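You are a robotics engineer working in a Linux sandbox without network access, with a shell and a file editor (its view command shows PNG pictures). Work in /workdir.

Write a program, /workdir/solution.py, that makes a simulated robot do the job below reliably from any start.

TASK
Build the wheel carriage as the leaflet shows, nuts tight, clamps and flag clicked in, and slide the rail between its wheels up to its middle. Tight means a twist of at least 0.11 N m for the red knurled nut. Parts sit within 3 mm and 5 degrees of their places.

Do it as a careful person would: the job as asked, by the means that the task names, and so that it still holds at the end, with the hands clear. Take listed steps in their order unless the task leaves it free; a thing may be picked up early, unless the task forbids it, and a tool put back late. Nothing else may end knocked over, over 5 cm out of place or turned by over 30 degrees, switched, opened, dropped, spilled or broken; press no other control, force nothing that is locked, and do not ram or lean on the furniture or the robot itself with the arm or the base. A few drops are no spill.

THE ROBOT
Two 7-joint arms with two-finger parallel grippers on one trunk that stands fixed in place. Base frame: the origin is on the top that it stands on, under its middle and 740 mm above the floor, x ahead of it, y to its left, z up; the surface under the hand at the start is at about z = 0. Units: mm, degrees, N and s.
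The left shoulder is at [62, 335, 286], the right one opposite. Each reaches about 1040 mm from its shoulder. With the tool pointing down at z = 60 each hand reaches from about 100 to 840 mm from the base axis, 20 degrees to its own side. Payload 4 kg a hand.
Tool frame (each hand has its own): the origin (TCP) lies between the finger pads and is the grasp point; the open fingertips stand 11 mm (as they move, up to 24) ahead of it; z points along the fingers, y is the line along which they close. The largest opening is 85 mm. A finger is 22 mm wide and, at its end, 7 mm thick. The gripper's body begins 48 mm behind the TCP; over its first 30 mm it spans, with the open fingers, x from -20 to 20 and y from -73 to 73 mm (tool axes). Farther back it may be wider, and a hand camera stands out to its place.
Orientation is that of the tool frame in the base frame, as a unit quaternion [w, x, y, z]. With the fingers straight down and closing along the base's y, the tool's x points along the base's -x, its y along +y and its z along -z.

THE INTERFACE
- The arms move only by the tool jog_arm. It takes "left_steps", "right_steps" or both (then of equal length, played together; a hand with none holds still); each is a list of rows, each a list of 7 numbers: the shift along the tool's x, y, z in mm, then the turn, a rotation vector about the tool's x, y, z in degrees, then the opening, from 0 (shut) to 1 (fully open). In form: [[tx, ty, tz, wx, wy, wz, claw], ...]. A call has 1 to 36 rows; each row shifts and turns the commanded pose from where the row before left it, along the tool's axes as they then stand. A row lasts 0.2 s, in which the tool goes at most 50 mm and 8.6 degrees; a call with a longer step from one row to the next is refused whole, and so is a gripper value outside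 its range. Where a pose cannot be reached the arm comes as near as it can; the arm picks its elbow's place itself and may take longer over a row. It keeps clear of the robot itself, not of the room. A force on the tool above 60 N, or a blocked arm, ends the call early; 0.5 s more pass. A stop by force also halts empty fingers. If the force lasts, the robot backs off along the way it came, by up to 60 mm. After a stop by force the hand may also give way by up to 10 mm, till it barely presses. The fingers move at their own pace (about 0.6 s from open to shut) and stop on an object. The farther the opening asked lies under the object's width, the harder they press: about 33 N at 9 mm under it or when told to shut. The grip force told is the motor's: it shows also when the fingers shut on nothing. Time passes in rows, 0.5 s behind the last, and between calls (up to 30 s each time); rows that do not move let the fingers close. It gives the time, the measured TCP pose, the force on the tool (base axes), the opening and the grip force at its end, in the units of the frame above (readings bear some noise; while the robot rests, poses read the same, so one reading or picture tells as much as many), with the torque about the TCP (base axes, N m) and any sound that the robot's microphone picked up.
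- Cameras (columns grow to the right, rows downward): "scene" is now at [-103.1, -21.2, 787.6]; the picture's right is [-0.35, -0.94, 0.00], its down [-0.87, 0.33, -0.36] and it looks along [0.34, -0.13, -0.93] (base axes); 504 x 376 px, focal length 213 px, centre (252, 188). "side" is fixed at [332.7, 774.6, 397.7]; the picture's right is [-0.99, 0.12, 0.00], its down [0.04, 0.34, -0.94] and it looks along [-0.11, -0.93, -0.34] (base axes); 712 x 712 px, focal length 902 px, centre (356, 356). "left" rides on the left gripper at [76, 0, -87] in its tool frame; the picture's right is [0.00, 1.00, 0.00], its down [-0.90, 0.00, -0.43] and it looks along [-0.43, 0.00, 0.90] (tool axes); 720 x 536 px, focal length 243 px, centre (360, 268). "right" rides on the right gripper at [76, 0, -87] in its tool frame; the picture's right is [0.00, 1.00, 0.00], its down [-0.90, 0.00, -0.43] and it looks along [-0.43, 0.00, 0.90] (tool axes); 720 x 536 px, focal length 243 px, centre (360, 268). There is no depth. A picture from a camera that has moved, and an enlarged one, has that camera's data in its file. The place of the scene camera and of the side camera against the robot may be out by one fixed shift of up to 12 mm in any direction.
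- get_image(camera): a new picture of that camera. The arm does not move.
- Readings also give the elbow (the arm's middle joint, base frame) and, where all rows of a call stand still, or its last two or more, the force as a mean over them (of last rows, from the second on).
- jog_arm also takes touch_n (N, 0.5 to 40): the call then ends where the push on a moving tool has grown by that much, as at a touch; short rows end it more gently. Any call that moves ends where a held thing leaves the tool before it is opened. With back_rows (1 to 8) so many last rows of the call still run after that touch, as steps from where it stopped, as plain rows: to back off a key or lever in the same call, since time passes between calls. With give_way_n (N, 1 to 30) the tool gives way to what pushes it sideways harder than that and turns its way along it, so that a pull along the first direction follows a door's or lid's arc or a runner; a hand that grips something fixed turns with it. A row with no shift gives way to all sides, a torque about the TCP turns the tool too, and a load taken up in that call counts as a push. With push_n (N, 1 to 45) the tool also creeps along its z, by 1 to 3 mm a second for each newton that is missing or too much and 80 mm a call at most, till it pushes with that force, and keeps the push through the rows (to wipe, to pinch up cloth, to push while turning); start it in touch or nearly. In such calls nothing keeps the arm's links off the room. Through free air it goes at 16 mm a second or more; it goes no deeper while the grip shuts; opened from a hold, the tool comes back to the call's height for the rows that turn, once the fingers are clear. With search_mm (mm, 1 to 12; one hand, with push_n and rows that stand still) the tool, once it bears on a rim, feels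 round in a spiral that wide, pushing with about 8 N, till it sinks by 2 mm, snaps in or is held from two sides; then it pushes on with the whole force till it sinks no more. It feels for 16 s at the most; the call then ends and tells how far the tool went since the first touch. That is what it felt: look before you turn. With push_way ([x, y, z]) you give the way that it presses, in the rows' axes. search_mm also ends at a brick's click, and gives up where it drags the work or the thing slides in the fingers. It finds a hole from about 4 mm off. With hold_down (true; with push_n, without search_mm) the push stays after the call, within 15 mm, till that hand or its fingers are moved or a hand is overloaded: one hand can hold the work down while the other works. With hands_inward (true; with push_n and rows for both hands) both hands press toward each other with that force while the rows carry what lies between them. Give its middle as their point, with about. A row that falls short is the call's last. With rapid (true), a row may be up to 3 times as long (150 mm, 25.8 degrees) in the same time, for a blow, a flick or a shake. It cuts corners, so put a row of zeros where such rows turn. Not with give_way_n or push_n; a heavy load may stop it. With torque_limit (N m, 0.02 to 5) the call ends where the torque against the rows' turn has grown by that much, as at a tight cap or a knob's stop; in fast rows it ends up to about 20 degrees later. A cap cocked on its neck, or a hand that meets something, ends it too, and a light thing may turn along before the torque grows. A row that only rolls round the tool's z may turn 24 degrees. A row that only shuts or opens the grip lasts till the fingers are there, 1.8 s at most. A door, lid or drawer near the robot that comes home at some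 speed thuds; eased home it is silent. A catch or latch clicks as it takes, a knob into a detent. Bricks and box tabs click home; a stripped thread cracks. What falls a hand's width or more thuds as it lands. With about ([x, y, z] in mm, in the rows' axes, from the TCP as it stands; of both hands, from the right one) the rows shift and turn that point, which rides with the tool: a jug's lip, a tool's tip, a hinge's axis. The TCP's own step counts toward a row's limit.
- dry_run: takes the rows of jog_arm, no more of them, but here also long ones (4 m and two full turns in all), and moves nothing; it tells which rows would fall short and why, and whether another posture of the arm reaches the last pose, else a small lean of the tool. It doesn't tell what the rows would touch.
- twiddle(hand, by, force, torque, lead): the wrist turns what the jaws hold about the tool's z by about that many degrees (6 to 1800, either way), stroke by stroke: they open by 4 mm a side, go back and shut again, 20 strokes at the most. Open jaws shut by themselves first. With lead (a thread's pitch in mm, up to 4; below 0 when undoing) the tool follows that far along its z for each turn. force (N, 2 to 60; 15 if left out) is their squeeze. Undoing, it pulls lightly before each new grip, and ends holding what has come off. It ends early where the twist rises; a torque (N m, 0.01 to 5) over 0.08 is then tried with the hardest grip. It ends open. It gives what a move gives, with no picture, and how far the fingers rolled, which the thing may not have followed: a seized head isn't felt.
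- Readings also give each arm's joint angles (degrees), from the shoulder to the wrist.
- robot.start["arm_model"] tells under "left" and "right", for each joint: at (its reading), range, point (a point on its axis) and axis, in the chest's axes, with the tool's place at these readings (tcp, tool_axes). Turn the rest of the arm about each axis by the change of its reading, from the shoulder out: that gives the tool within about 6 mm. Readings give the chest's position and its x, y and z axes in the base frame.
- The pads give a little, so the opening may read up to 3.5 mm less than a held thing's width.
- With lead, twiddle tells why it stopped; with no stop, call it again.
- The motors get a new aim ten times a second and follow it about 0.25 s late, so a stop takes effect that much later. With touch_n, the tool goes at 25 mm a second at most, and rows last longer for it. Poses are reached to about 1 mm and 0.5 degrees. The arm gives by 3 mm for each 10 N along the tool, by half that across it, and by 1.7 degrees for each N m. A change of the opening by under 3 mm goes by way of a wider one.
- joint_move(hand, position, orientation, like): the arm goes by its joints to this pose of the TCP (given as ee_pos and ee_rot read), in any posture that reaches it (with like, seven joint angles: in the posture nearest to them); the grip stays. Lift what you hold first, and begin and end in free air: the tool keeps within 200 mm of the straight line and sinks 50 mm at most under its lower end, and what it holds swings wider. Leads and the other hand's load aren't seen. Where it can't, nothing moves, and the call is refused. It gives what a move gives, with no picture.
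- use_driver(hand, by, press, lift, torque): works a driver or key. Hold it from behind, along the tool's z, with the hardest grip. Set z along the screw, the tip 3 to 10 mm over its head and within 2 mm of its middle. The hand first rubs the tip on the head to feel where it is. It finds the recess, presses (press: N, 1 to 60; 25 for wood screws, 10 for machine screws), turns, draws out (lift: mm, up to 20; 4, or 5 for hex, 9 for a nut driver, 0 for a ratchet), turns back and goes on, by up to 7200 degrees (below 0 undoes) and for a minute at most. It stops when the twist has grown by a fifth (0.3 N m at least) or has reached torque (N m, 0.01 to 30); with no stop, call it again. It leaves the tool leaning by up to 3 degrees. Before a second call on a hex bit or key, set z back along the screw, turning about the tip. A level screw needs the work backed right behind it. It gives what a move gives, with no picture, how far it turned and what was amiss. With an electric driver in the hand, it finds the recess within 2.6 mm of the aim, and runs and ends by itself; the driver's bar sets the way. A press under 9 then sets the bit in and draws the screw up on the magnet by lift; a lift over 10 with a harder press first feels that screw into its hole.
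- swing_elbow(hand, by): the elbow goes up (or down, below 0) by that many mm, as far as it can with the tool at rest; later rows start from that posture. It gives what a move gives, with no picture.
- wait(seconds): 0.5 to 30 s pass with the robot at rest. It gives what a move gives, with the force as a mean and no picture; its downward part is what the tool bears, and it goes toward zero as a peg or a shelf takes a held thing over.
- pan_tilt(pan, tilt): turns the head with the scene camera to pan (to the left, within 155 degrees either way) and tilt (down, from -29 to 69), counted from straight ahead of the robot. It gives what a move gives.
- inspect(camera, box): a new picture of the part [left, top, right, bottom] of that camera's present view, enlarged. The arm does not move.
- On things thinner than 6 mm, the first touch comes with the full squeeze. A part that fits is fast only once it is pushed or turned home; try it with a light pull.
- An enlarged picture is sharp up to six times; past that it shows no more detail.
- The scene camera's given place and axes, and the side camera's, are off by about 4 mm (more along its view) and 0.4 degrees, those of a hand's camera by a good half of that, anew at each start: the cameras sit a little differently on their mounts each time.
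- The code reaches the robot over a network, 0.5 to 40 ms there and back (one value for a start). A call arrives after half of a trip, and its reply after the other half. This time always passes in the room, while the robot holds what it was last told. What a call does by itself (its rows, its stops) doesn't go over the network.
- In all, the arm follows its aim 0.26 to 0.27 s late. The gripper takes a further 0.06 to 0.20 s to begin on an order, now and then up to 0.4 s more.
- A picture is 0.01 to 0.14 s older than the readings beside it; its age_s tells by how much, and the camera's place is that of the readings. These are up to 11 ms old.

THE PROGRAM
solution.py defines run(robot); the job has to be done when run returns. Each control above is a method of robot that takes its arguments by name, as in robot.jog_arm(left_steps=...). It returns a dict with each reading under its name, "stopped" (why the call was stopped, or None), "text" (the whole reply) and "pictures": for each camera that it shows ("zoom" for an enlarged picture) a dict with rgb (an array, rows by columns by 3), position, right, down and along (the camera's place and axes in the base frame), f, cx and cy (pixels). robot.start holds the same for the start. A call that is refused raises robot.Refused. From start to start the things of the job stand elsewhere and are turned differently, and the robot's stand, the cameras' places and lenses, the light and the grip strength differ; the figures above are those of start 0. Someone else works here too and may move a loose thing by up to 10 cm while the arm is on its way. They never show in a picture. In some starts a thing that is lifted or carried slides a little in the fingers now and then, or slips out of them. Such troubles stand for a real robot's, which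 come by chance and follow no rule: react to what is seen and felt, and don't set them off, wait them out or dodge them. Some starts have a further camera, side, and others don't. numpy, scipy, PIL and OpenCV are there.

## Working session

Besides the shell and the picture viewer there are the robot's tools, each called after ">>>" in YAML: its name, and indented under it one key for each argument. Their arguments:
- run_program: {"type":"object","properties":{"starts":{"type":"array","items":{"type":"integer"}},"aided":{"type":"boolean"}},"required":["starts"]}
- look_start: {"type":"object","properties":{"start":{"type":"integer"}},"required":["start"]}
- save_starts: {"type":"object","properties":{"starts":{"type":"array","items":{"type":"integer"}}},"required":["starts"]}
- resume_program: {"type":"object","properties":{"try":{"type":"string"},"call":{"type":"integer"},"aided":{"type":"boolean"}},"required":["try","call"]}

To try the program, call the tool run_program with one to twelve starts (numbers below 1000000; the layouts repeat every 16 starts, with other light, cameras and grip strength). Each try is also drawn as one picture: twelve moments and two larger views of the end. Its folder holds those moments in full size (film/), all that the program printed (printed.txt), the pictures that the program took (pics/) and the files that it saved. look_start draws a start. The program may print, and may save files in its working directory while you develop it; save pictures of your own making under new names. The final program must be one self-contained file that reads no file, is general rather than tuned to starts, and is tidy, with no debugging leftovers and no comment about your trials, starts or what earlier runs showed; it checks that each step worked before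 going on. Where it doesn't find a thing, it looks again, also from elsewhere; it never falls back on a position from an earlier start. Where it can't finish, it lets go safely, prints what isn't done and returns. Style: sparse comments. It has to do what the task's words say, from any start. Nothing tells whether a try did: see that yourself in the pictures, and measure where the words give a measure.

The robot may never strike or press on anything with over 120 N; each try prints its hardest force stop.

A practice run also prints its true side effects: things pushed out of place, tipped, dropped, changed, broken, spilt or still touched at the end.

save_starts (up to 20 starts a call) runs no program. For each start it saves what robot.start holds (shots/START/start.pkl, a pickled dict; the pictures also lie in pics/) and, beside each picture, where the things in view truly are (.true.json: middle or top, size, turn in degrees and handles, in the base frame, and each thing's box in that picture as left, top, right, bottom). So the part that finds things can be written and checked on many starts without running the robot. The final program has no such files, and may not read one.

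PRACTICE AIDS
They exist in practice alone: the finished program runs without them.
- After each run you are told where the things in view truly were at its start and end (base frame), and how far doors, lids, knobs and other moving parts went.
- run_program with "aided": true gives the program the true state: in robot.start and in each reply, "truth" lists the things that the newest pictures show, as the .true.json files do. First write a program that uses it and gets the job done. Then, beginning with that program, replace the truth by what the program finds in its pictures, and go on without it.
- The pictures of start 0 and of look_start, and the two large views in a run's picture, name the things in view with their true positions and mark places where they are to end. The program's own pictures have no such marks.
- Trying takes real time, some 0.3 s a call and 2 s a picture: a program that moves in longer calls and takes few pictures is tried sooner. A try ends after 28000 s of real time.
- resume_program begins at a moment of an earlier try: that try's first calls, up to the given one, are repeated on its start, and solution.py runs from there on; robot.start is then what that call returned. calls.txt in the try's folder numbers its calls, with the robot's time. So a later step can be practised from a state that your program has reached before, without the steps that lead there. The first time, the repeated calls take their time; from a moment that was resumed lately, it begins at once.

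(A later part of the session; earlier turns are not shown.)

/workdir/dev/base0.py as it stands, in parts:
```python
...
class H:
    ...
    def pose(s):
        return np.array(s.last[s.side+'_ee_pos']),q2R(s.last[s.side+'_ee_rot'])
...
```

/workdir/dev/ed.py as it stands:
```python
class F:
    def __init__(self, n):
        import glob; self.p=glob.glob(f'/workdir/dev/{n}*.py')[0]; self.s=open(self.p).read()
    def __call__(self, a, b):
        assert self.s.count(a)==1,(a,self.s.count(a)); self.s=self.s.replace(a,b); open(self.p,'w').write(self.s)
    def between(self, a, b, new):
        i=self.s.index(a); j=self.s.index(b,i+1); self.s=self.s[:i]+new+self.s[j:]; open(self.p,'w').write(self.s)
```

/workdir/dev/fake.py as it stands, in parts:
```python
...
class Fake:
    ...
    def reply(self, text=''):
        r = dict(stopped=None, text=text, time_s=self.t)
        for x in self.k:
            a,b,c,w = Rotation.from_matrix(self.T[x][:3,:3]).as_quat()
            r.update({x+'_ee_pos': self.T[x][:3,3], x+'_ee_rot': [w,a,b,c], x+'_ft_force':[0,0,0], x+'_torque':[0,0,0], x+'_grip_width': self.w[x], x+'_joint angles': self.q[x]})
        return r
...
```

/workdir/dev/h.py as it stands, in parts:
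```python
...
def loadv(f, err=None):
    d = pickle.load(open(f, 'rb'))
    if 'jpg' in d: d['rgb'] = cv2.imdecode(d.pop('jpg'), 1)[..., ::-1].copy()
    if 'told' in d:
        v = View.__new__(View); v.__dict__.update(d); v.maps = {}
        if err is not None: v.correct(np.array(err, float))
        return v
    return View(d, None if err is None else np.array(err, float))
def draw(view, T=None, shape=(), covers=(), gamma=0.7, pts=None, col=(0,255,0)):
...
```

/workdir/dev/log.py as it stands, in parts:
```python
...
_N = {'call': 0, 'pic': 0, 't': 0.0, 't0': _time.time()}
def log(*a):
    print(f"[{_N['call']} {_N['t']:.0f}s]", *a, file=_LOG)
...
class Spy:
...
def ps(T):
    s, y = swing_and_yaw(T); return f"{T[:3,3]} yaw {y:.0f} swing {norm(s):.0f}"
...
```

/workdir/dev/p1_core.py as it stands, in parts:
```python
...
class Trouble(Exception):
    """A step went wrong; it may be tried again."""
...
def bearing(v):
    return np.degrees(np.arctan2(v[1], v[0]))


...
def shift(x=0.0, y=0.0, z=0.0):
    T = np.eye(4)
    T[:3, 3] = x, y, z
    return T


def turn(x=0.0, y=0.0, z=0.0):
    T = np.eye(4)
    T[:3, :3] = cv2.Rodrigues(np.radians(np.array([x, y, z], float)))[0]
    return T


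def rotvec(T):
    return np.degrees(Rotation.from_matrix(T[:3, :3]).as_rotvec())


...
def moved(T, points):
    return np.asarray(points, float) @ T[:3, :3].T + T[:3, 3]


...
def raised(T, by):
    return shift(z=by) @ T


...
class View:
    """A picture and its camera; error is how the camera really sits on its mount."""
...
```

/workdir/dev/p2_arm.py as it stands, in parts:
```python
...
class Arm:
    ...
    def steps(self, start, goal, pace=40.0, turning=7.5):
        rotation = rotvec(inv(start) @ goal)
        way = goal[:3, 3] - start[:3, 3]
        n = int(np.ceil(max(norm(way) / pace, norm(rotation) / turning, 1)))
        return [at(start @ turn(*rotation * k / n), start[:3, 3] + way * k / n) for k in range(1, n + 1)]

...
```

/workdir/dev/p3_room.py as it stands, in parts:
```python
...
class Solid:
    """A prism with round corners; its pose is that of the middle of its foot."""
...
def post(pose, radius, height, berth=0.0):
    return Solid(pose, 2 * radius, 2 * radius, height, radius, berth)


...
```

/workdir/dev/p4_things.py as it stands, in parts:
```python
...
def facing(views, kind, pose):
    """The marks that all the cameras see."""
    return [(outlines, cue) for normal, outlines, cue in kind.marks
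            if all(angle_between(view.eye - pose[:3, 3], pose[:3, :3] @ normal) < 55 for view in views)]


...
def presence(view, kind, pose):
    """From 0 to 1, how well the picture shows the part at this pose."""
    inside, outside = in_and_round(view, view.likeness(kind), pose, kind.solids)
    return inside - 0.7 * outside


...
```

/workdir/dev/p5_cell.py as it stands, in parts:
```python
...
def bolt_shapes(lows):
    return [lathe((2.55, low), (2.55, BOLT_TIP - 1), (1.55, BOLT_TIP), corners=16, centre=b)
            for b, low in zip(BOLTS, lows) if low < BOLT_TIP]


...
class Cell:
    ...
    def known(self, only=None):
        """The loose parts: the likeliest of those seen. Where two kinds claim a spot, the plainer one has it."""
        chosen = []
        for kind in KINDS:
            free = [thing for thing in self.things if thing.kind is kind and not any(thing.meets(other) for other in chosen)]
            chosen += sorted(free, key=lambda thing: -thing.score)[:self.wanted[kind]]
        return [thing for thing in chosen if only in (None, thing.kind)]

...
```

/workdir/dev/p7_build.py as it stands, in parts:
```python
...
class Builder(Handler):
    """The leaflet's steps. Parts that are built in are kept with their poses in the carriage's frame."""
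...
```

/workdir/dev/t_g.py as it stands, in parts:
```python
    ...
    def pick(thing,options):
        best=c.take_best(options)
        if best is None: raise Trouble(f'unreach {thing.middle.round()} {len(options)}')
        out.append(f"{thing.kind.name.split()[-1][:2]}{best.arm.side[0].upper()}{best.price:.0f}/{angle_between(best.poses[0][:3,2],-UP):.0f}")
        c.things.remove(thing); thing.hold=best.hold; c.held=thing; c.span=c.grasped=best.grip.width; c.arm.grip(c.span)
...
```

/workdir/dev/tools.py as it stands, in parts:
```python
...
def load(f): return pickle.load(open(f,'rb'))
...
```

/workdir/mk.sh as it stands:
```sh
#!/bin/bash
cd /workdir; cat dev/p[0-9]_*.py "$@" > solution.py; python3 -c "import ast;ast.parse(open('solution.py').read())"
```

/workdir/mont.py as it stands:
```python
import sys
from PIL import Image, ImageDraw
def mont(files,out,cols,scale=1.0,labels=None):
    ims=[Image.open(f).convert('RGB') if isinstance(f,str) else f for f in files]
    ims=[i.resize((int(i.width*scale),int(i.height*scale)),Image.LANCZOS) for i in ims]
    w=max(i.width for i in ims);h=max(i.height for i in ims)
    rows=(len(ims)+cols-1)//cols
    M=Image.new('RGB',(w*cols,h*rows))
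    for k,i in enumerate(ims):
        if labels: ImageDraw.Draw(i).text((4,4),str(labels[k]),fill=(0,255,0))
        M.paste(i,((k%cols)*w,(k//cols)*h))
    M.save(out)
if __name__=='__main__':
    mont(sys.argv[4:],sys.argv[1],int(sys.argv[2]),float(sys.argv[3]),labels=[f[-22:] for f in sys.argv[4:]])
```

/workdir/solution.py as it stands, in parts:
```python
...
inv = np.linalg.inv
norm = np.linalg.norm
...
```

View /workdir/v/a.png

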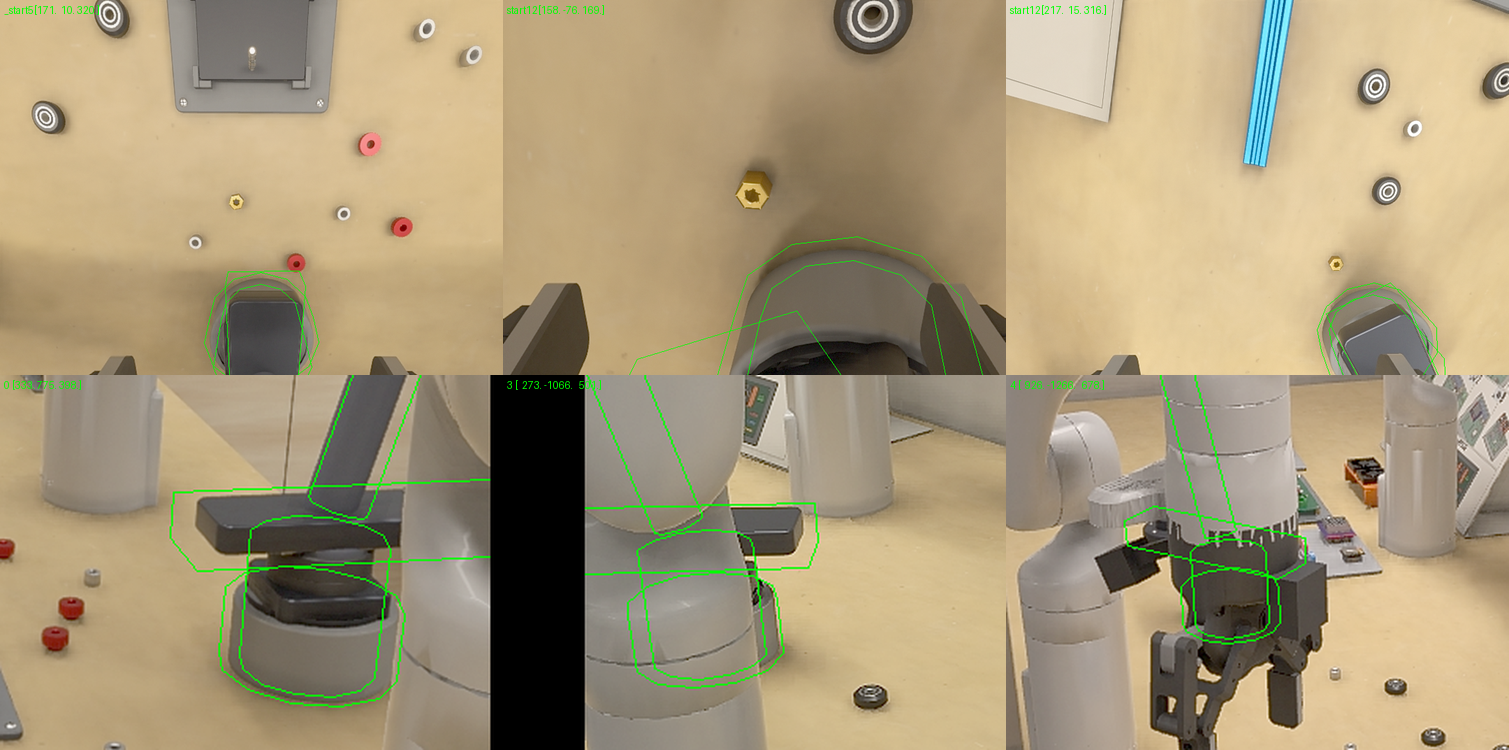

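```bash
cd /workdir; python - <<'E'
exec(open('/workdir/dev/ed.py').read())
f=F('p3')
f("post(shift(), 55, 45, 2), post(shift(), 42, 85, 4), Solid(shift(-18, 0, 80), 206, 54, 30, 0, 8)","post(shift(), 52, 42, 3), post(shift(), 42, 87, 4), Solid(shift(-25, 0, 86), 192, 52, 22, 0, 5)")
f=F('p6')
f("paths = [[raised(T, 45), T] for T in poses]","paths = [[shift(*-35 * (T @ hold)[:3, 2]) @ raised(T, 12), raised(T, 12), T] for T in poses]")
f("inv(T) @ pick.poses[1]","inv(T) @ pick.poses[-1]"); f("pick.poses[1][:3, 3]","pick.poses[-1][:3, 3]")
f("arm, (above, grasp), grip = best.arm","arm, (above, near, grasp), grip = best.arm")
f("arm.steps(above, raised(grasp, 12), 5) + arm.steps(raised(grasp, 12), grasp, 3)","arm.steps(above, near, 5) + arm.steps(near, grasp, 3)")
f("arm.steps(arm.aim, raised(arm.aim, 12), 4) + arm.steps(raised(arm.aim, 12), above, 17)","arm.steps(arm.aim, near, 4) + arm.steps(near, above, 18)")
E
cat > dev/trace.py <<'E'

# dev tracing
def _wrap(cls, name, before=None, after=None):
    f = getattr(cls, name)
    def g(self, *a, **k):
        s = before(self, *a, **k) if before else None
        r = f(self, *a, **k)
        if after: after(self, r, s, *a, **k)
        return r
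    setattr(cls, name, g)
def _last(): return f"v{_N['pic']:03d}"
def _th(t): return f"{t.kind.name.split()[-1]} {t.middle} tilt {t.tilt:.0f} yaw {bearing(t.pose[:2,0]):.0f} sc {t.score:.2f}"
def _note(**k):
    with open('fits.pkl', 'ab') as f: _pk.dump(dict(view=_last(), **k), f)
_wrap(Handler, 'scan', after=lambda c, r, s, *a: log('scan', _last(), [len(c.known(k)) for k in KINDS]))
_wrap(Handler, 'examine', after=lambda c, r, s, t: (log('examine', _last(), r, _th(t)), _note(what='examine', kind=t.kind.name, pose=t.pose, ok=r)))
def _best(c, r, s, options):
    if r is None or r.hold is not None or r.part is not None:
        log('best', None if r is None else f"{r.arm.side} price {r.price:.1f} {ps(r.poses[-1])} open {r.opening}", 'of', len(options))
_wrap(Cell, 'take_best', after=_best)
def _hold(t): return f"{moved(inv(t.hold), t.kind.middle)} r {rotvec(inv(t.hold) @ turn(x=180))}"
_wrap(Handler, 'pick', after=lambda c, r, s, t, o: log('picked', _last(), t.kind.name, 'w', c.grasped, c.arm.width, 'hold', _hold(t)))
def _ch(c, r, s, view):
    t = c.held; d = view.tool @ inv(t.hold) @ s @ inv(view.tool); p = moved(view.tool @ inv(s), t.kind.middle)
    log('hold', _last(), 'moved', (moved(d, p) - p) @ turn(z=bearing(view.tool[:2,1]))[:3,:3], f'{norm(rotvec(d)):.1f}deg', 'w', c.arm.width, 'shares', _S[:], 'pres %.2f' % presence(view, t.kind, view.tool @ inv(t.hold)))
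    _note(what='hold', kind=t.kind.name, pose=view.tool @ inv(t.hold), old=view.tool @ inv(s))
_S = []
_fe = fit_edges
def fit_edges(*a, **k):
    r = _fe(*a, **k); _S.append(round(float(r[1]), 2)); return r
_wrap(Handler, 'check_hold', lambda c, v: (_S.clear(), c.held.hold)[1], _ch)
def _mc(c, r, s, view, by_plate):
    d = inv(s) @ c.arm.carriage; log('carriage', _last(), d[:2,3], f'{bearing(d[:2,0]):.1f}deg', _S[:]); _note(what='carriage', pose=c.arm.carriage, old=s, tops=list(c.tops), plate=by_plate)
_wrap(Builder, 'measure_carriage', lambda c, *a: (_S.clear(), c.arm.carriage)[1], _mc)
_wrap(Handler, 'lower', after=lambda c, r, s, pose, pace, force: log(f'lower to {pose[2,3]:.1f} f{force}: +{r:.1f}', 'side', (c.held.pose-pose)[:2,3], 'F', c.arm.force, 'STOP' if c.arm.reply['stopped'] else ''))
_wrap(Cell, 'calibrate', after=lambda c, r, s, a: log('calibrate', a.side, r, c.jig[:2,3], a.camera_error))
_wrap(Arm, 'jump', after=lambda a, r, s, T: log('jump', a.side, r, s, a.joints.round()), before=lambda a, T: a.joints.round())
_wrap(Arm, 'swing_elbow', after=lambda a, r, s: log('SWING', a.side, a.joints.round()))
_wrap(Handler, 'back_off', before=lambda c: log('BACK OFF'))
_init = Trouble.__init__
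def _ti(self, *a): _init(self, *a); log('TROUBLE', *a); _T.append(str(a[0])[-44:])
Trouble.__init__ = _ti; _T = []
_wrap(Builder, 'attempt', before=lambda c, step, *a: log('=====', step.__name__, *[getattr(x, 'name', x) for x in a if not isinstance(x, Arm)], f"real {_time.time()-_N['t0']:.0f}"))
_run = run
def run(robot):
    try: _run(Spy(robot))
    except Exception:
        log(_tb.format_exc()); print(_tb.format_exc()[-500:])
    print(_N['call'], 'calls', round(_N['t']), 's; real', round(_time.time()-_N['t0']), _T[:8])
E
cat > dev/only_rings.py <<'E'
_steps = Builder.steps
Builder.steps = lambda c: _steps(c)[:11]
E
python dev/t_g.py 5 12 | cut -c1-330; ./mk.sh dev/log.py dev/trace.py dev/only_rings.py; python -c "import solution"
```

```text
12 spR3/11 spR2/0 spR2/0 whL3/0 whL0/0 whL0/0 spL1/0 spL1/0 spR3/0 plR1/0 nuR2/0 nuR2/11 nuR3/11 [click the sensor flag in: none] clR2/0 clR7/34 clR3/0 raR1/0 288 0 10 1.1s
5 spR3/11 spR2/0 spR2/0 whR0/0 whR0/0 whR0/0 spR1/0 spR3/11 spR2/0 plR0/0 nuR0/0 nuR7/34 nuR3/11 [click the sensor flag in: none] clR1/0 clR2/0 raR1/0 249 0 6 1.5s
```

>>> run_program:
  starts: [21,25,28,17]

```text
start 21: the program ran to its end; ended at 401 s after 287 calls; force stops 0; side effects: none; picture: runs/019_start21/film.png
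truly, at the start (base frame, mm): round spacer middle [249.0, -119.0, 5.0], turned 30.0 degrees; guide wheel middle [191.0, 176.0, 5.0], turned -64.0 degrees; round spacer middle [233.0, -158.0, 5.0], turned 78.0 degrees; round spacer middle [115.0, -74.0, 5.0], turned 162.0 degrees; guide wheel middle [256.0, 113.0, 5.0], turned -74.0 degrees; round spacer middle [88.0, 63.0, 5.0], turned -20.0 degrees; guide wheel middle [293.0, 179.0, 5.0], turned -37.0 degrees; round spacer middle [312.0, 90.0, 5.0], turned 87.0 degrees; hex spacer middle [125.0, 24.0, 5.0], turned -48.0 degrees; top plate middle [337.0, -178.0, 18.0], turned -99.0 degrees; slotted rail middle [359.0, 62.0, 10.0], turned -81.0 degrees; red knurled nut middle [68.0, -33.0, 6.0], turned -106.0 degrees; red knurled nut middle [103.0, -129.0, 6.0], turned -90.0 degrees; red knurled nut middle [172.0, -89.0, 6.0], turned -80.0 degrees; belt clamp middle [311.0, -239.0, 16.0], turned -99.0 degrees; belt clamp middle [306.0, -274.0, 16.0], turned -99.0 degrees
truly, at the end (base frame, mm): round spacer middle [267.0, 32.0, 21.0], turned -30.0 degrees; guide wheel middle [267.0, -13.0, 31.0], turned -64.0 degrees; round spacer middle [233.0, -158.0, 5.0], turned 78.0 degrees; round spacer middle [184.0, -142.0, 5.0], turned 164.0 degrees; guide wheel middle [225.0, 9.0, 31.0], turned -74.0 degrees; round spacer middle [88.0, 63.0, 5.0], turned -20.0 degrees; guide wheel middle [267.0, 32.0, 31.0], turned 7.0 degrees; round spacer middle [267.0, -12.0, 21.0], turned -3.0 degrees; hex spacer middle [225.0, 10.0, 21.0], turned -30.0 degrees; top plate middle [337.0, -178.0, 18.0], turned -99.0 degrees; slotted rail middle [359.0, 62.0, 10.0], turned -81.0 degrees; red knurled nut middle [68.0, -33.0,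 6.0], turned -106.0 degrees; red knurled nut middle [103.0, -129.0, 6.0], turned -90.0 degrees; red knurled nut middle [172.0, -89.0, 6.0], turned -80.0 degrees; belt clamp middle [311.0, -239.0, 16.0], turned -99.0 degrees; belt clamp middle [306.0, -274.0, 16.0], turned -99.0 degrees
Stopped: the round spacer is not between the fingers. Not done: put a round spacer on the lone bolt; put a round spacer on the first bolt of the pair; put a round spacer on the second bolt of the pair; put the top plate on.
287 calls 401 s; real 324 ['the round spacer is not between the fingers', 'the round spacer is not between the fingers', 'the round spacer is not between the fingers', 'the round spacer is not between the fingers', 'the round spacer is not between the fingers', 'the round spacer is not between the fingers']

start 25: the program ran to its end; ended at 324 s after 239 calls; force stops 0; side effects: vc high is still touched; picture: runs/019_start25/film.png
truly, at the start (base frame, mm): round spacer middle [184.0, -514.0, 5.0], turned 58.0 degrees; guide wheel middle [221.0, -158.0, 5.0], turned -20.0 degrees; round spacer middle [288.0, -493.0, 5.0], turned -112.0 degrees; round spacer middle [320.0, -200.0, 5.0], turned 80.0 degrees; guide wheel middle [160.0, -132.0, 5.0], turned -33.0 degrees; round spacer middle [328.0, -414.0, 5.0], turned -153.0 degrees; guide wheel middle [186.0, -36.0, 5.0], turned -17.0 degrees; round spacer middle [213.0, -334.0, 5.0], turned 110.0 degrees; hex spacer middle [267.0, 17.0, 5.0], turned 129.0 degrees; top plate middle [472.0, -306.0, 18.0], turned -70.0 degrees; slotted rail middle [352.0, -142.0, 10.0], turned -46.0 degrees; red knurled nut middle [361.0, -382.0, 6.0], turned -155.0 degrees; red knurled nut middle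 [188.0, -458.0, 6.0], turned -37.0 degrees; red knurled nut middle [407.0, -477.0, 6.0], turned -12.0 degrees; belt clamp middle [480.0, -373.0, 16.0], turned -70.0 degrees; belt clamp middle [492.0, -406.0, 16.0], turned -70.0 degrees
truly, at the end (base frame, mm): round spacer middle [184.0, -514.0, 5.0], turned 58.0 degrees; guide wheel middle [257.0, -294.0, 31.0], turned -20.0 degrees; round spacer middle [288.0, -493.0, 5.0], turned -112.0 degrees; round spacer middle [271.0, -249.0, 21.0], turned -10.0 degrees; guide wheel middle [301.0, -280.0, 31.0], turned -47.0 degrees; round spacer middle [218.0, 172.0, 379.0], turned -138.0 degrees; guide wheel middle [270.0, -249.0, 31.0], turned -17.0 degrees; round spacer middle [302.0, -280.0, 21.0], turned 64.0 degrees; hex spacer middle [257.0, -295.0, 21.0], turned 135.0 degrees; top plate middle [472.0, -306.0, 18.0], turned -70.0 degrees; slotted rail middle [352.0, -142.0, 10.0], turned -46.0 degrees; red knurled nut middle [361.0, -382.0, 6.0], turned -155.0 degrees; red knurled nut middle [188.0, -458.0, 6.0], turned -37.0 degrees; red knurled nut middle [407.0, -477.0, 6.0], turned -12.0 degrees; belt clamp middle [480.0, -373.0, 16.0], turned -70.0 degrees; belt clamp middle [492.0, -406.0, 16.0], turned -70.0 degrees
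Stopped: the round spacer cannot be brought to its place. Not done: put a round spacer on the lone bolt; put a round spacer on the first bolt of the pair; put a round spacer on the second bolt of the pair; put the top plate on.
239 calls 324 s; real 292 [' round spacer cannot be brought to its place', ' round spacer cannot be brought to its place', ' round spacer cannot be brought to its place', ' round spacer cannot be brought to its place', ' round spacer cannot be brought to its place', ' round spacer cannot be brought to its place', ' round spacer cannot be brought to its place', ' round spacer cannot be brought to its place']

start 28: the program ran to its end; ended at 379 s after 285 calls; force stops 0; side effects: none; picture: runs/019_start28/film.png
truly, at the start (base frame, mm): round spacer middle [444.0, -392.0, 5.0], turned 106.0 degrees; guide wheel middle [162.0, -175.0, 5.0], turned -6.0 degrees; round spacer middle [321.0, -147.0, 5.0], turned 161.0 degrees; round spacer middle [357.0, -167.0, 5.0], turned -99.0 degrees; guide wheel middle [129.0, -68.0, 5.0], turned -138.0 degrees; round spacer middle [336.0, -14.0, 5.0], turned -169.0 degrees; guide wheel middle [208.0, -87.0, 5.0], turned -71.0 degrees; round spacer middle [165.0, -104.0, 5.0], turned 23.0 degrees; hex spacer middle [90.0, -1.0, 5.0], turned -150.0 degrees; top plate middle [472.0, -252.0, 18.0], turned -36.0 degrees; slotted rail middle [284.0, -40.0, 10.0], turned -39.0 degrees; red knurled nut middle [256.0, -380.0, 6.0], turned -43.0 degrees; red knurled nut middle [333.0, -291.0, 6.0], turned -51.0 degrees; red knurled nut middle [285.0, -361.0, 6.0], turned -45.0 degrees; belt clamp middle [515.0, -303.0, 16.0], turned -36.0 degrees; belt clamp middle [581.0, -345.0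, 10.0], turned 37.0 degrees
truly, at the end (base frame, mm): round spacer middle [272.0, -179.0, 41.0], turned 106.0 degrees; guide wheel middle [258.0, -223.0, 31.0], turned -9.0 degrees; round spacer middle [304.0, -209.0, 21.0], turned 116.0 degrees; round spacer middle [273.0, -178.0, 21.0], turned -174.0 degrees; guide wheel middle [273.0, -178.0, 31.0], turned -138.0 degrees; round spacer middle [303.0, -209.0, 41.0], turned -169.0 degrees; guide wheel middle [304.0, -209.0, 31.0], turned -69.0 degrees; round spacer middle [258.0, -223.0, 41.0], turned 23.0 degrees; hex spacer middle [258.0, -223.0, 21.0], turned -164.0 degrees; top plate middle [273.0, -209.0, 49.0], turned -44.0 degrees; slotted rail middle [284.0, -40.0, 10.0], turned -39.0 degrees; red knurled nut middle [256.0, -380.0, 6.0], turned -43.0 degrees; red knurled nut middle [333.0, -291.0, 6.0], turned -51.0 degrees; red knurled nut middle [285.0, -361.0, 6.0], turned -45.0 degrees; belt clamp middle [515.0, -303.0, 16.0], turned -36.0 degrees; belt clamp middle [581.0, -345.0, 10.0], turned 37.0 degrees
285 calls 379 s; real 343 []

start 17: the program ran to its end; ended at 457 s after 328 calls; force stops 0; side effects: none; picture: runs/019_start17/film.png
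truly, at the start (base frame, mm): round spacer middle [394.0, 139.0, 5.0], turned -9.0 degrees; guide wheel middle [269.0, 217.0, 5.0], turned -66.0 degrees; round spacer middle [236.0, 154.0, 5.0], turned -169.0 degrees; round spacer middle [342.0, 236.0, 5.0], turned 103.0 degrees; guide wheel middle [449.0, 207.0, 5.0], turned -67.0 degrees; round spacer middle [159.0, 256.0, 5.0], turned 151.0 degrees; guide wheel middle [202.0, 322.0, 5.0], turned -57.0 degrees; round spacer middle [117.0, 138.0, 5.0], turned 29.0 degrees; hex spacer middle [394.0, 33.0, 5.0], turned -174.0 degrees; top plate middle [422.0, -93.0, 18.0], turned -124.0 degrees; slotted rail middle [462.0, 75.0, 10.0], turned -89.0 degrees; red knurled nut middle [253.0, -51.0, 6.0], turned -58.0 degrees; red knurled nut middle [192.0, -3.0, 6.0], turned -105.0 degrees; red knurled nut middle [247.0, -98.0, 6.0], turned -124.0 degrees; belt clamp middle [372.0, -138.0, 16.0], turned -124.0 degrees; belt clamp middle [337.0, -163.0, 15.0], turned 50.0 degrees
truly, at the end (base frame, mm): round spacer middle [316.0, 83.0, 21.0], turned 111.0 degrees; guide wheel middle [274.0, 61.0, 31.0], turned -66.0 degrees; round spacer middle [316.0, 39.0, 21.0], turned 72.0 degrees; round spacer middle [274.0, 61.0, 41.0], turned 103.0 degrees; guide wheel middle [316.0, 39.0, 31.0], turned -67.0 degrees; round spacer middle [316.0, 83.0, 41.0], turned 151.0 degrees; guide wheel middle [316.0, 83.0, 31.0], turned -12.0 degrees; round spacer middle [316.0, 39.0, 41.0], turned 29.0 degrees; hex spacer middle [274.0, 61.0, 21.0], turned -151.0 degrees; top plate middle [294.0, 61.0, 49.0], turned -90.0 degrees; slotted rail middle [462.0, 75.0, 10.0], turned -89.0 degrees; red knurled nut middle [253.0, -51.0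, 6.0], turned -58.0 degrees; red knurled nut middle [192.0, -3.0, 6.0], turned -105.0 degrees; red knurled nut middle [247.0, -98.0, 6.0], turned -124.0 degrees; belt clamp middle [372.0, -138.0, 16.0], turned -124.0 degrees; belt clamp middle [337.0, -163.0, 15.0], turned 50.0 degrees
328 calls 457 s; real 432 []
```

```bash
cd /workdir; grep -v " go " runs/019_start28/log.txt | cut -c1-170 | sed -n '1,48p;100,140p'; echo; grep -v " go " runs/019_start21/log.txt | cut -c1-170 | tail -32 | head -12; echo; tail -75 runs/019_start25/log.txt | head -36 | cut -c1-230
```

```text
[0 0s] ===== prepare real 0
[4 9s] jump right True [ -2. -25.  46. 100.  18.  97. -32.] [-77. -12.   2.  99.   0.  92.  -1.]
[8 17s] jump left True [ 47. -12.  16. 100.   3.  92.  -6.] [ 28. -12.   2. 100.   0.  92.  -0.]
[20 32s] calibrate left True [ 272.8 -207.8] [-0.4 -1.4 -4.  -0.1  0.1 -0.1]
[24 40s] jump left True [ 69. -16.  31. 101.   8.  93. -14.] [ 28. -12.   3. 100.   0.  92.  -0.]
[36 58s] calibrate right True [ 272.2 -208.9] [ 1.3  2.2  1.4 -0.1 -0.  -0.1]
[40 62s] scan v010 [0, 0, 1, 0, 0, 1, 1, 0]
[42 65s] jump right True [  64.   -4.  -38.  125.   -3.   58. -130.] [  96.   -4.   -8.  126.   -1.   58. -134.]
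[46 68s] scan v012 [0, 0, 2, 0, 0, 1, 1, 0]
[50 71s] scan v014 [1, 0, 3, 1, 0, 1, 4, 0]
[53 74s] scan v015 [1, 1, 3, 3, 2, 1, 5, 1]
[56 78s] scan v016 [1, 1, 3, 3, 2, 1, 5, 1]
[58 81s] jump right True [ 16.   1.  38. 121.  -1.  58.  -8.] [ -8.   1.  14. 121.  -0.  58.  -8.]
[61 84s] scan v017 [1, 1, 3, 3, 2, 1, 5, 1]
[64 87s] examine v018 True plate [ 471.6 -252.    18. ] tilt 0 yaw -36 sc 2.76
[64 87s] ===== thread hex spacer 0 real 82
[67 91s] examine v019 True spacer [89.  -1.9  5. ] tilt 0 yaw 29 sc 2.65
[70 94s] best right price 3.4 [93.4 -1.9 27.2] yaw -1 swing 11 open 26 of 8
[74 100s] picked v020 hex spacer w 11.7 11.7 hold [-0.1 -0.  23.6] r [ 8.9  8.9 89.7]
[77 103s] best right price 0.0 [ 262.  -224.9   44.1] yaw -15 swing 11 open None of 3
[79 104s] hold v021 moved [ 0.1 -0.1 -0. ] 0.0deg w 11.7 shares [0.74] pres 0.86
[79 104s] carriage v021 [-0.6 -0.1] 0.0deg [0.8]
[80 106s] lower to 67.0 f6: +-0.0 side [0.  0.9] F [-0.1 -0.3 -0.6] 
[81 108s] lower to 58.0 f6: +6.2 side [1.2 0.9] F [0.  0.1 0.7] STOP
[84 110s] hold v022 moved [0. 0. 0.] 0.0deg w 11.7 shares [0.73] pres 0.86
[84 110s] carriage v022 [ 0.3 -0.1] 0.0deg [0.83]
[85 112s] lower to 67.0 f6: +0.2 side [-0.3  0. ] F [-0.8  0.3  0. ] 
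[86 114s] lower to 58.0 f6: +0.5 side [-0.3 -0.2] F [-0.1  0.1  0.3] 
[87 117s] lower to 13.0 f7: +3.0 side [-0.5 -0.2] F [ 0.2 -0.4  0.4] STOP
[89 119s] ===== thread round spacer 1 real 112
[92 123s] examine v023 True spacer [ 320.9 -147.2    5. ] tilt 0 yaw 0 sc 2.41
[95 125s] best right price 1.7 [ 320.9 -147.2   25.5] yaw 30 swing 0 open 25.7 of 51
[99 131s] picked v024 round spacer w 11.7 11.7 hold [ 0.3 -0.  21.7] r [-0. -0.  0.]
[102 134s] best right price 1.1 [ 302.  -209.6   42.7] yaw -15 swing 0 open None of 6
[104 135s] hold v025 moved [-0.  -0.4  0. ] 0.0deg w 11.7 shares [0.7] pres -0.07
[104 135s] carriage v025 [ 0.2 -0.3] 0.1deg [1.0]
[105 137s] lower to 67.0 f6: +0.3 side [0.  0.4] F [-0.1  0.9  0.2] 
[106 139s] lower to 58.0 f6: +0.0 side [-0.3 -0.1] F [-0.8  0.   0.3] 
[107 143s] lower to 13.0 f7: +2.6 side [0.4 1.2] F [-0.6  0.1  1.4] STOP
[109 145s] ===== thread round spacer 2 real 134
[112 148s] examine v026 True spacer [ 356.7 -167.9    5. ] tilt 0 yaw 0 sc 2.38
[115 149s] best right price 2.1 [ 356.7 -167.9   25.5] yaw 0 swing 0 open 25.7 of 95
[119 156s] picked v027 round spacer w 12.0 12.0 hold [-0.6 -0.  20.7] r [-0.   0.1  0. ]
[122 160s] best right price 1.2 [ 271.2 -179.4   41.7] yaw -75 swing 0 open None of 4
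[124 161s] hold v028 moved [-0.1 -0.2  0. ] 0.0deg w 12.0 shares [0.65] pres 0.53
[124 161s] carriage v028 [0.2 0.8] -0.0deg [0.84]
[125 163s] lower to 67.0 f6: +-0.7 side [0.3 0.5] F [-0.6  0.3 -0.5] 
[126 165s] lower to 58.0 f6: +-0.4 side [0.2 0.5] F [0.1 0.5 0.1] 
[234 305s] lower to 58.0 f6: +-0.2 side [-0.5 -0.4] F [-0.2 -1.1 -0.1] 
[235 308s] lower to 33.0 f7: +3.1 side [-0.7 -0.2] F [ 0.6 -0.5  0.6] STOP
[237 310s] ===== thread round spacer 2 real 281
[240 313s] examine v044 True spacer [ 443.9 -391.4    5. ] tilt 0 yaw 0 sc 2.45
[245 324s] best right price 3.2 [ 443.9 -391.4   25.5] yaw 0 swing 0 open 25.7 of 205
[249 329s] picked v045 round spacer w 12.2 12.2 hold [-0.6  0.  21.4] r [-0.   0.2 -0. ]
[252 333s] best right price 0.0 [ 272.5 -178.4   62.4] yaw -0 swing 0 open None of 22
[254 334s] hold v046 moved [-0.1 -0.1  0. ] 0.0deg w 12.2 shares [0.63] pres 0.30
[254 334s] carriage v046 [-0.3  0.1] 0.3deg [0.61]
[255 336s] lower to 67.0 f6: +0.4 side [ 0.6 -0.2] F [-0.5  0.  -0.5] 
[256 338s] lower to 58.0 f6: +0.1 side [-0.1  0.1] F [-0.5  1.  -0.5] 
[257 340s] lower to 33.0 f7: +3.3 side [ 0.2 -0.7] F [-0.1  0.3  1.2] STOP
[259 342s] ===== thread top plate real 307
[262 345s] examine v047 True plate [ 471.2 -252.    18. ] tilt 0 yaw -36 sc 2.69
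[265 348s] best right price 1.1 [ 471.2 -252.    32.5] yaw -36 swing 0 open 72 of 10
[269 354s] picked v048 top plate w 58.5 58.5 hold [ 0.3  0.  14.8] r [-0.   0.1  0. ]
[272 357s] best right price 0.9 [ 272.2 -208.3   63.8] yaw -45 swing 0 open None of 1
[274 359s] hold v049 moved [-0.1  0.1  0. ] 0.0deg w 58.5 shares [0.61] pres 0.96
[274 359s] carriage v049 [0.3 0.3] -0.1deg [0.64]
[275 362s] lower to 67.0 f6: +-0.0 side [ 0.1 -1.1] F [-1.2  0.  -0.6] 
[276 364s] lower to 58.0 f6: +-0.0 side [ 0.3 -0.1] F [-0.6  0.1  0. ] 
[277 366s] lower to 43.0 f7: +3.0 side [ 0.1 -0.2] F [-0.1  0.2  2.3] STOP
[279 368s] ===== g real 337
[279 368s] BACK OFF
[281 371s] ===== park real 339
[285 379s] jump right True [-18. -20.  41. 101.  13.  94. -22.] [-83. -12.  -2. 100.  -0.  92.   1.]

[214 301s] lower to 58.0 f6: +-0.0 side [ 0.  -0.7] F [1.2 1.9 0.7] 
[215 304s] lower to 23.0 f7: +3.0 side [0.2 0.7] F [-0.5  0.1  0.9] STOP
[217 306s] ===== thread round spacer 0 real 258
[220 310s] examine v036 True spacer [114.7 -74.    5. ] tilt 0 yaw 0 sc 2.38
[223 312s] best right price 0.9 [114.7 -74.   25.5] yaw -45 swing 0 open 25.7 of 21
[225 315s] TROUBLE the round spacer is not between the fingers
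[225 315s] BACK OFF
[230 322s] examine v038 False spacer [114.7 -74.    5. ] tilt 0 yaw 0 sc 2.38
[233 325s] scan v039 [1, 1, 0, 3, 2, 0, 3, 1]
[236 327s] examine v040 True spacer [ 183.8 -142.5    5. ] tilt 0 yaw 0 sc 2.32
[239 331s] best right price 2.8 [ 188.1 -141.3   27.2] yaw 15 swing 11 open 25.7 of 130
[241 334s] TROUBLE the round spacer is not between the fingers

[169 237s] lower to 23.0 f7: +2.7 side [1.  0.1] F [-0.6  0.9  4.6] 
[171 240s] ===== thread guide wheel 1 real 213
[173 242s] go left [ 160.8 -131.    95. ] yaw -60 swing 0 True off [0.1 0.1 0.9] J [ 79  36   2  98  -1  46 -16]
[174 242s] examine v033 True wheel [ 159.1 -132.3    5. ] tilt 0 yaw 0 sc 2.47
[177 244s] go left [ 159.1 -132.3   72.1] yaw -60 swing 0 True off [ 0.8  0.3 -1.1] J [ 79  39   1 100  -1  42 -17]
[177 244s] best left price 0.2 [ 159.1 -132.3   25.1] yaw -60 swing 0 open 38 of 22
[181 250s] picked v034 guide wheel w 24.0 24.0 hold [ 0.   0.  20.1] r [-0. -0.  0.]
[184 253s] go left [ 301.2 -280.6  113.1] yaw -75 swing 0 True off [ 0.3 -1.1 -0.7] J [68 58 -1 49  1 73  5]
[184 253s] best left price 0.0 [ 301.2 -280.6   51.1] yaw -75 swing 0 open None of 22
[186 254s] hold v035 moved [ 0.1 -0.  -0. ] 0.0deg w 24.0 shares [0.79] pres 0.64
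[186 254s] carriage v035 [0.6 0.2] -0.3deg [0.86]
[187 256s] lower to 67.0 f6: +-0.5 side [0.7 0.1] F [-0.4  0.5 -0.7] 
[188 258s] lower to 58.0 f6: +0.4 side [0.4 0.3] F [0.3 0.2 0.1] 
[189 261s] lower to 23.0 f7: +2.7 side [-0.2  0.3] F [0.8 2.  5. ] 
[191 264s] ===== thread guide wheel 2 real 238
[193 267s] go left [186.4 -35.1  95. ] yaw -60 swing 0 True off [0.6 0.8 0.2] J [ 71  28   0 116   0  36 -10]
[194 267s] examine v036 True wheel [185.1 -36.    5. ] tilt 0 yaw 0 sc 2.51
[197 269s] go left [185.1 -36.   72.1] yaw -60 swing 0 True off [0.1 0.6 0.3] J [ 71  31   0 116   0  33 -11]
[197 269s] best left price 0.2 [185.1 -36.   25.1] yaw -60 swing 0 open 38 of 22
[201 275s] picked v037 guide wheel w 24.0 24.0 hold [ 0.6 -0.  19.8] r [-0.   0.1 -0. ]
[204 278s] go left [ 270.4 -249.6  112.8] yaw -60 swing 0 True off [0.7 1.6 0.9] J [70 51  1 62 -1 66 -9]
[204 278s] best left price 0.0 [ 270.4 -249.6   50.8] yaw -60 swing 0 open None of 22
[206 279s] hold v038 moved [ 0.1 -0.2 -0. ] 0.0deg w 24.0 shares [0.82] pres 0.75
[206 279s] carriage v038 [-0.2  0.1] 0.1deg [0.82]
[207 282s] lower to 67.0 f6: +-0.2 side [ 0.9 -0.2] F [ 0.4  1.1 -0.8] 
[208 283s] lower to 58.0 f6: +4.8 side [ 0.7 -0.2] F [-0.8  0.3  0.3] STOP
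[211 285s] hold v039 moved [ 0. -0. -0.] 0.0deg w 24.0 shares [0.82] pres 0.73
[211 285s] carriage v039 [-0.4 -0.1] 0.0deg [0.87]
[212 287s] lower to 67.0 f6: +0.4 side [-0.1  1.1] F [-0.4  0.1 -0.7] 
[213 289s] lower to 58.0 f6: +1.2 side [0.2 0.7] F [-0.5 -0.3  0. ] 
[214 292s] lower to 23.0 f7: +2.9 side [0.2 0.2] F [0.6 0.9 4.4] 
[216 295s] ===== thread round spacer 0 real 268
[218 298s] go left [ 314.9 -377.2   86.6] yaw -60 swing 25 True off [-0.8  0.4  1.4] J [ 70  56   0  64   0  36 -10]
[219 298s] examine v040 True spacer [ 326.2 -414.4    5. ] tilt 0 yaw 0 sc 2.72
[222 300s] go left [ 318.5 -401.2   72.2] yaw -60 swing 22 True off [0.5 0.2 1. ] J [ 74  62   4  52   2  45 -14]
[222 300s] best left price 4.4 [ 325.2 -412.8   27.9] yaw -60 swing 22 open 25.7 of 94
```

```bash
cd /workdir; tail -40 runs/019_start25/log.txt | head -22 | cut -c1-330; cat > dev/t_see.py <<'E'
exec(open('/workdir/dev/h.py').read())
byname={k.name:k for k in KINDS}
def fits(run):
    out=[]
    with open(run+'/fits.pkl','rb') as f:
        while True:
            try: out.append(pickle.load(f))
            except EOFError: return out
def show(run,name,F=None,crop=None):
    v=loadv(f'{run}/{name}.pkl'); im=draw(v,gamma=.7)
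    for d in (F or fits(run)):
        if d['view']!=name: continue
        v2=View.__new__(View); v2.__dict__.update(v.__dict__); v2.rgb=np.array(im)
        if d['what']=='carriage': im=draw(v2,raised(d['pose'],DECK) if d['plate'] else d['pose'],[(PLATE.solids,0),(PLATE.marks[0][1],0)] if d['plate'] else [(bolt_shapes(d['tops']),0)],gamma=1,col=(255,0,255))
        else:
            k=byname[d['kind']]; im=draw(v2,d['pose'],[(k.solids,0)]+facing([v],k,d['pose']),gamma=1)
    return im
if __name__=='__main__':
    ims=[];lab=[]
    for a in sys.argv[3:]:
        if ':' in a: run,a=a.split(':'); run=glob.glob('runs/*'+run)[0] if '_' in run else sorted(glob.glob('runs/*start'+run))[-1]
        ims.append(show(run,f'v{int(a):03d}')); lab.append(run[5:]+' '+a)
    mont(ims,'v/a.png',int(sys.argv[1]),float(sys.argv[2]),labels=lab)
E
python dev/t_see.py 4 0.53 21:37 41 43 28:25 24 21 49 46
```

```text
[222 300s] best left price 4.4 [ 325.2 -412.8   27.9] yaw -60 swing 22 open 25.7 of 94
[226 306s] picked v041 round spacer w 11.9 11.9 hold [-6.8 -0.  20.4] r [ -0.  -22.5   0. ]
[226 306s] best None of 0
[226 306s] TROUBLE the round spacer cannot be brought to its place
[226 306s] BACK OFF
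[227 309s] best None of 0
[227 309s] TROUBLE the round spacer cannot be brought to its place
[227 309s] BACK OFF
[228 310s] best None of 0
[228 310s] TROUBLE the round spacer cannot be brought to its place
[228 310s] BACK OFF
[229 311s] best None of 0
[229 311s] TROUBLE the round spacer cannot be brought to its place
[229 311s] BACK OFF
[230 312s] best None of 0
[230 312s] TROUBLE the round spacer cannot be brought to its place
[230 312s] BACK OFF
[231 313s] best None of 0
[231 313s] TROUBLE the round spacer cannot be brought to its place
[231 313s] ===== g real 283
[231 313s] BACK OFF
[232 314s] best None of 0
```

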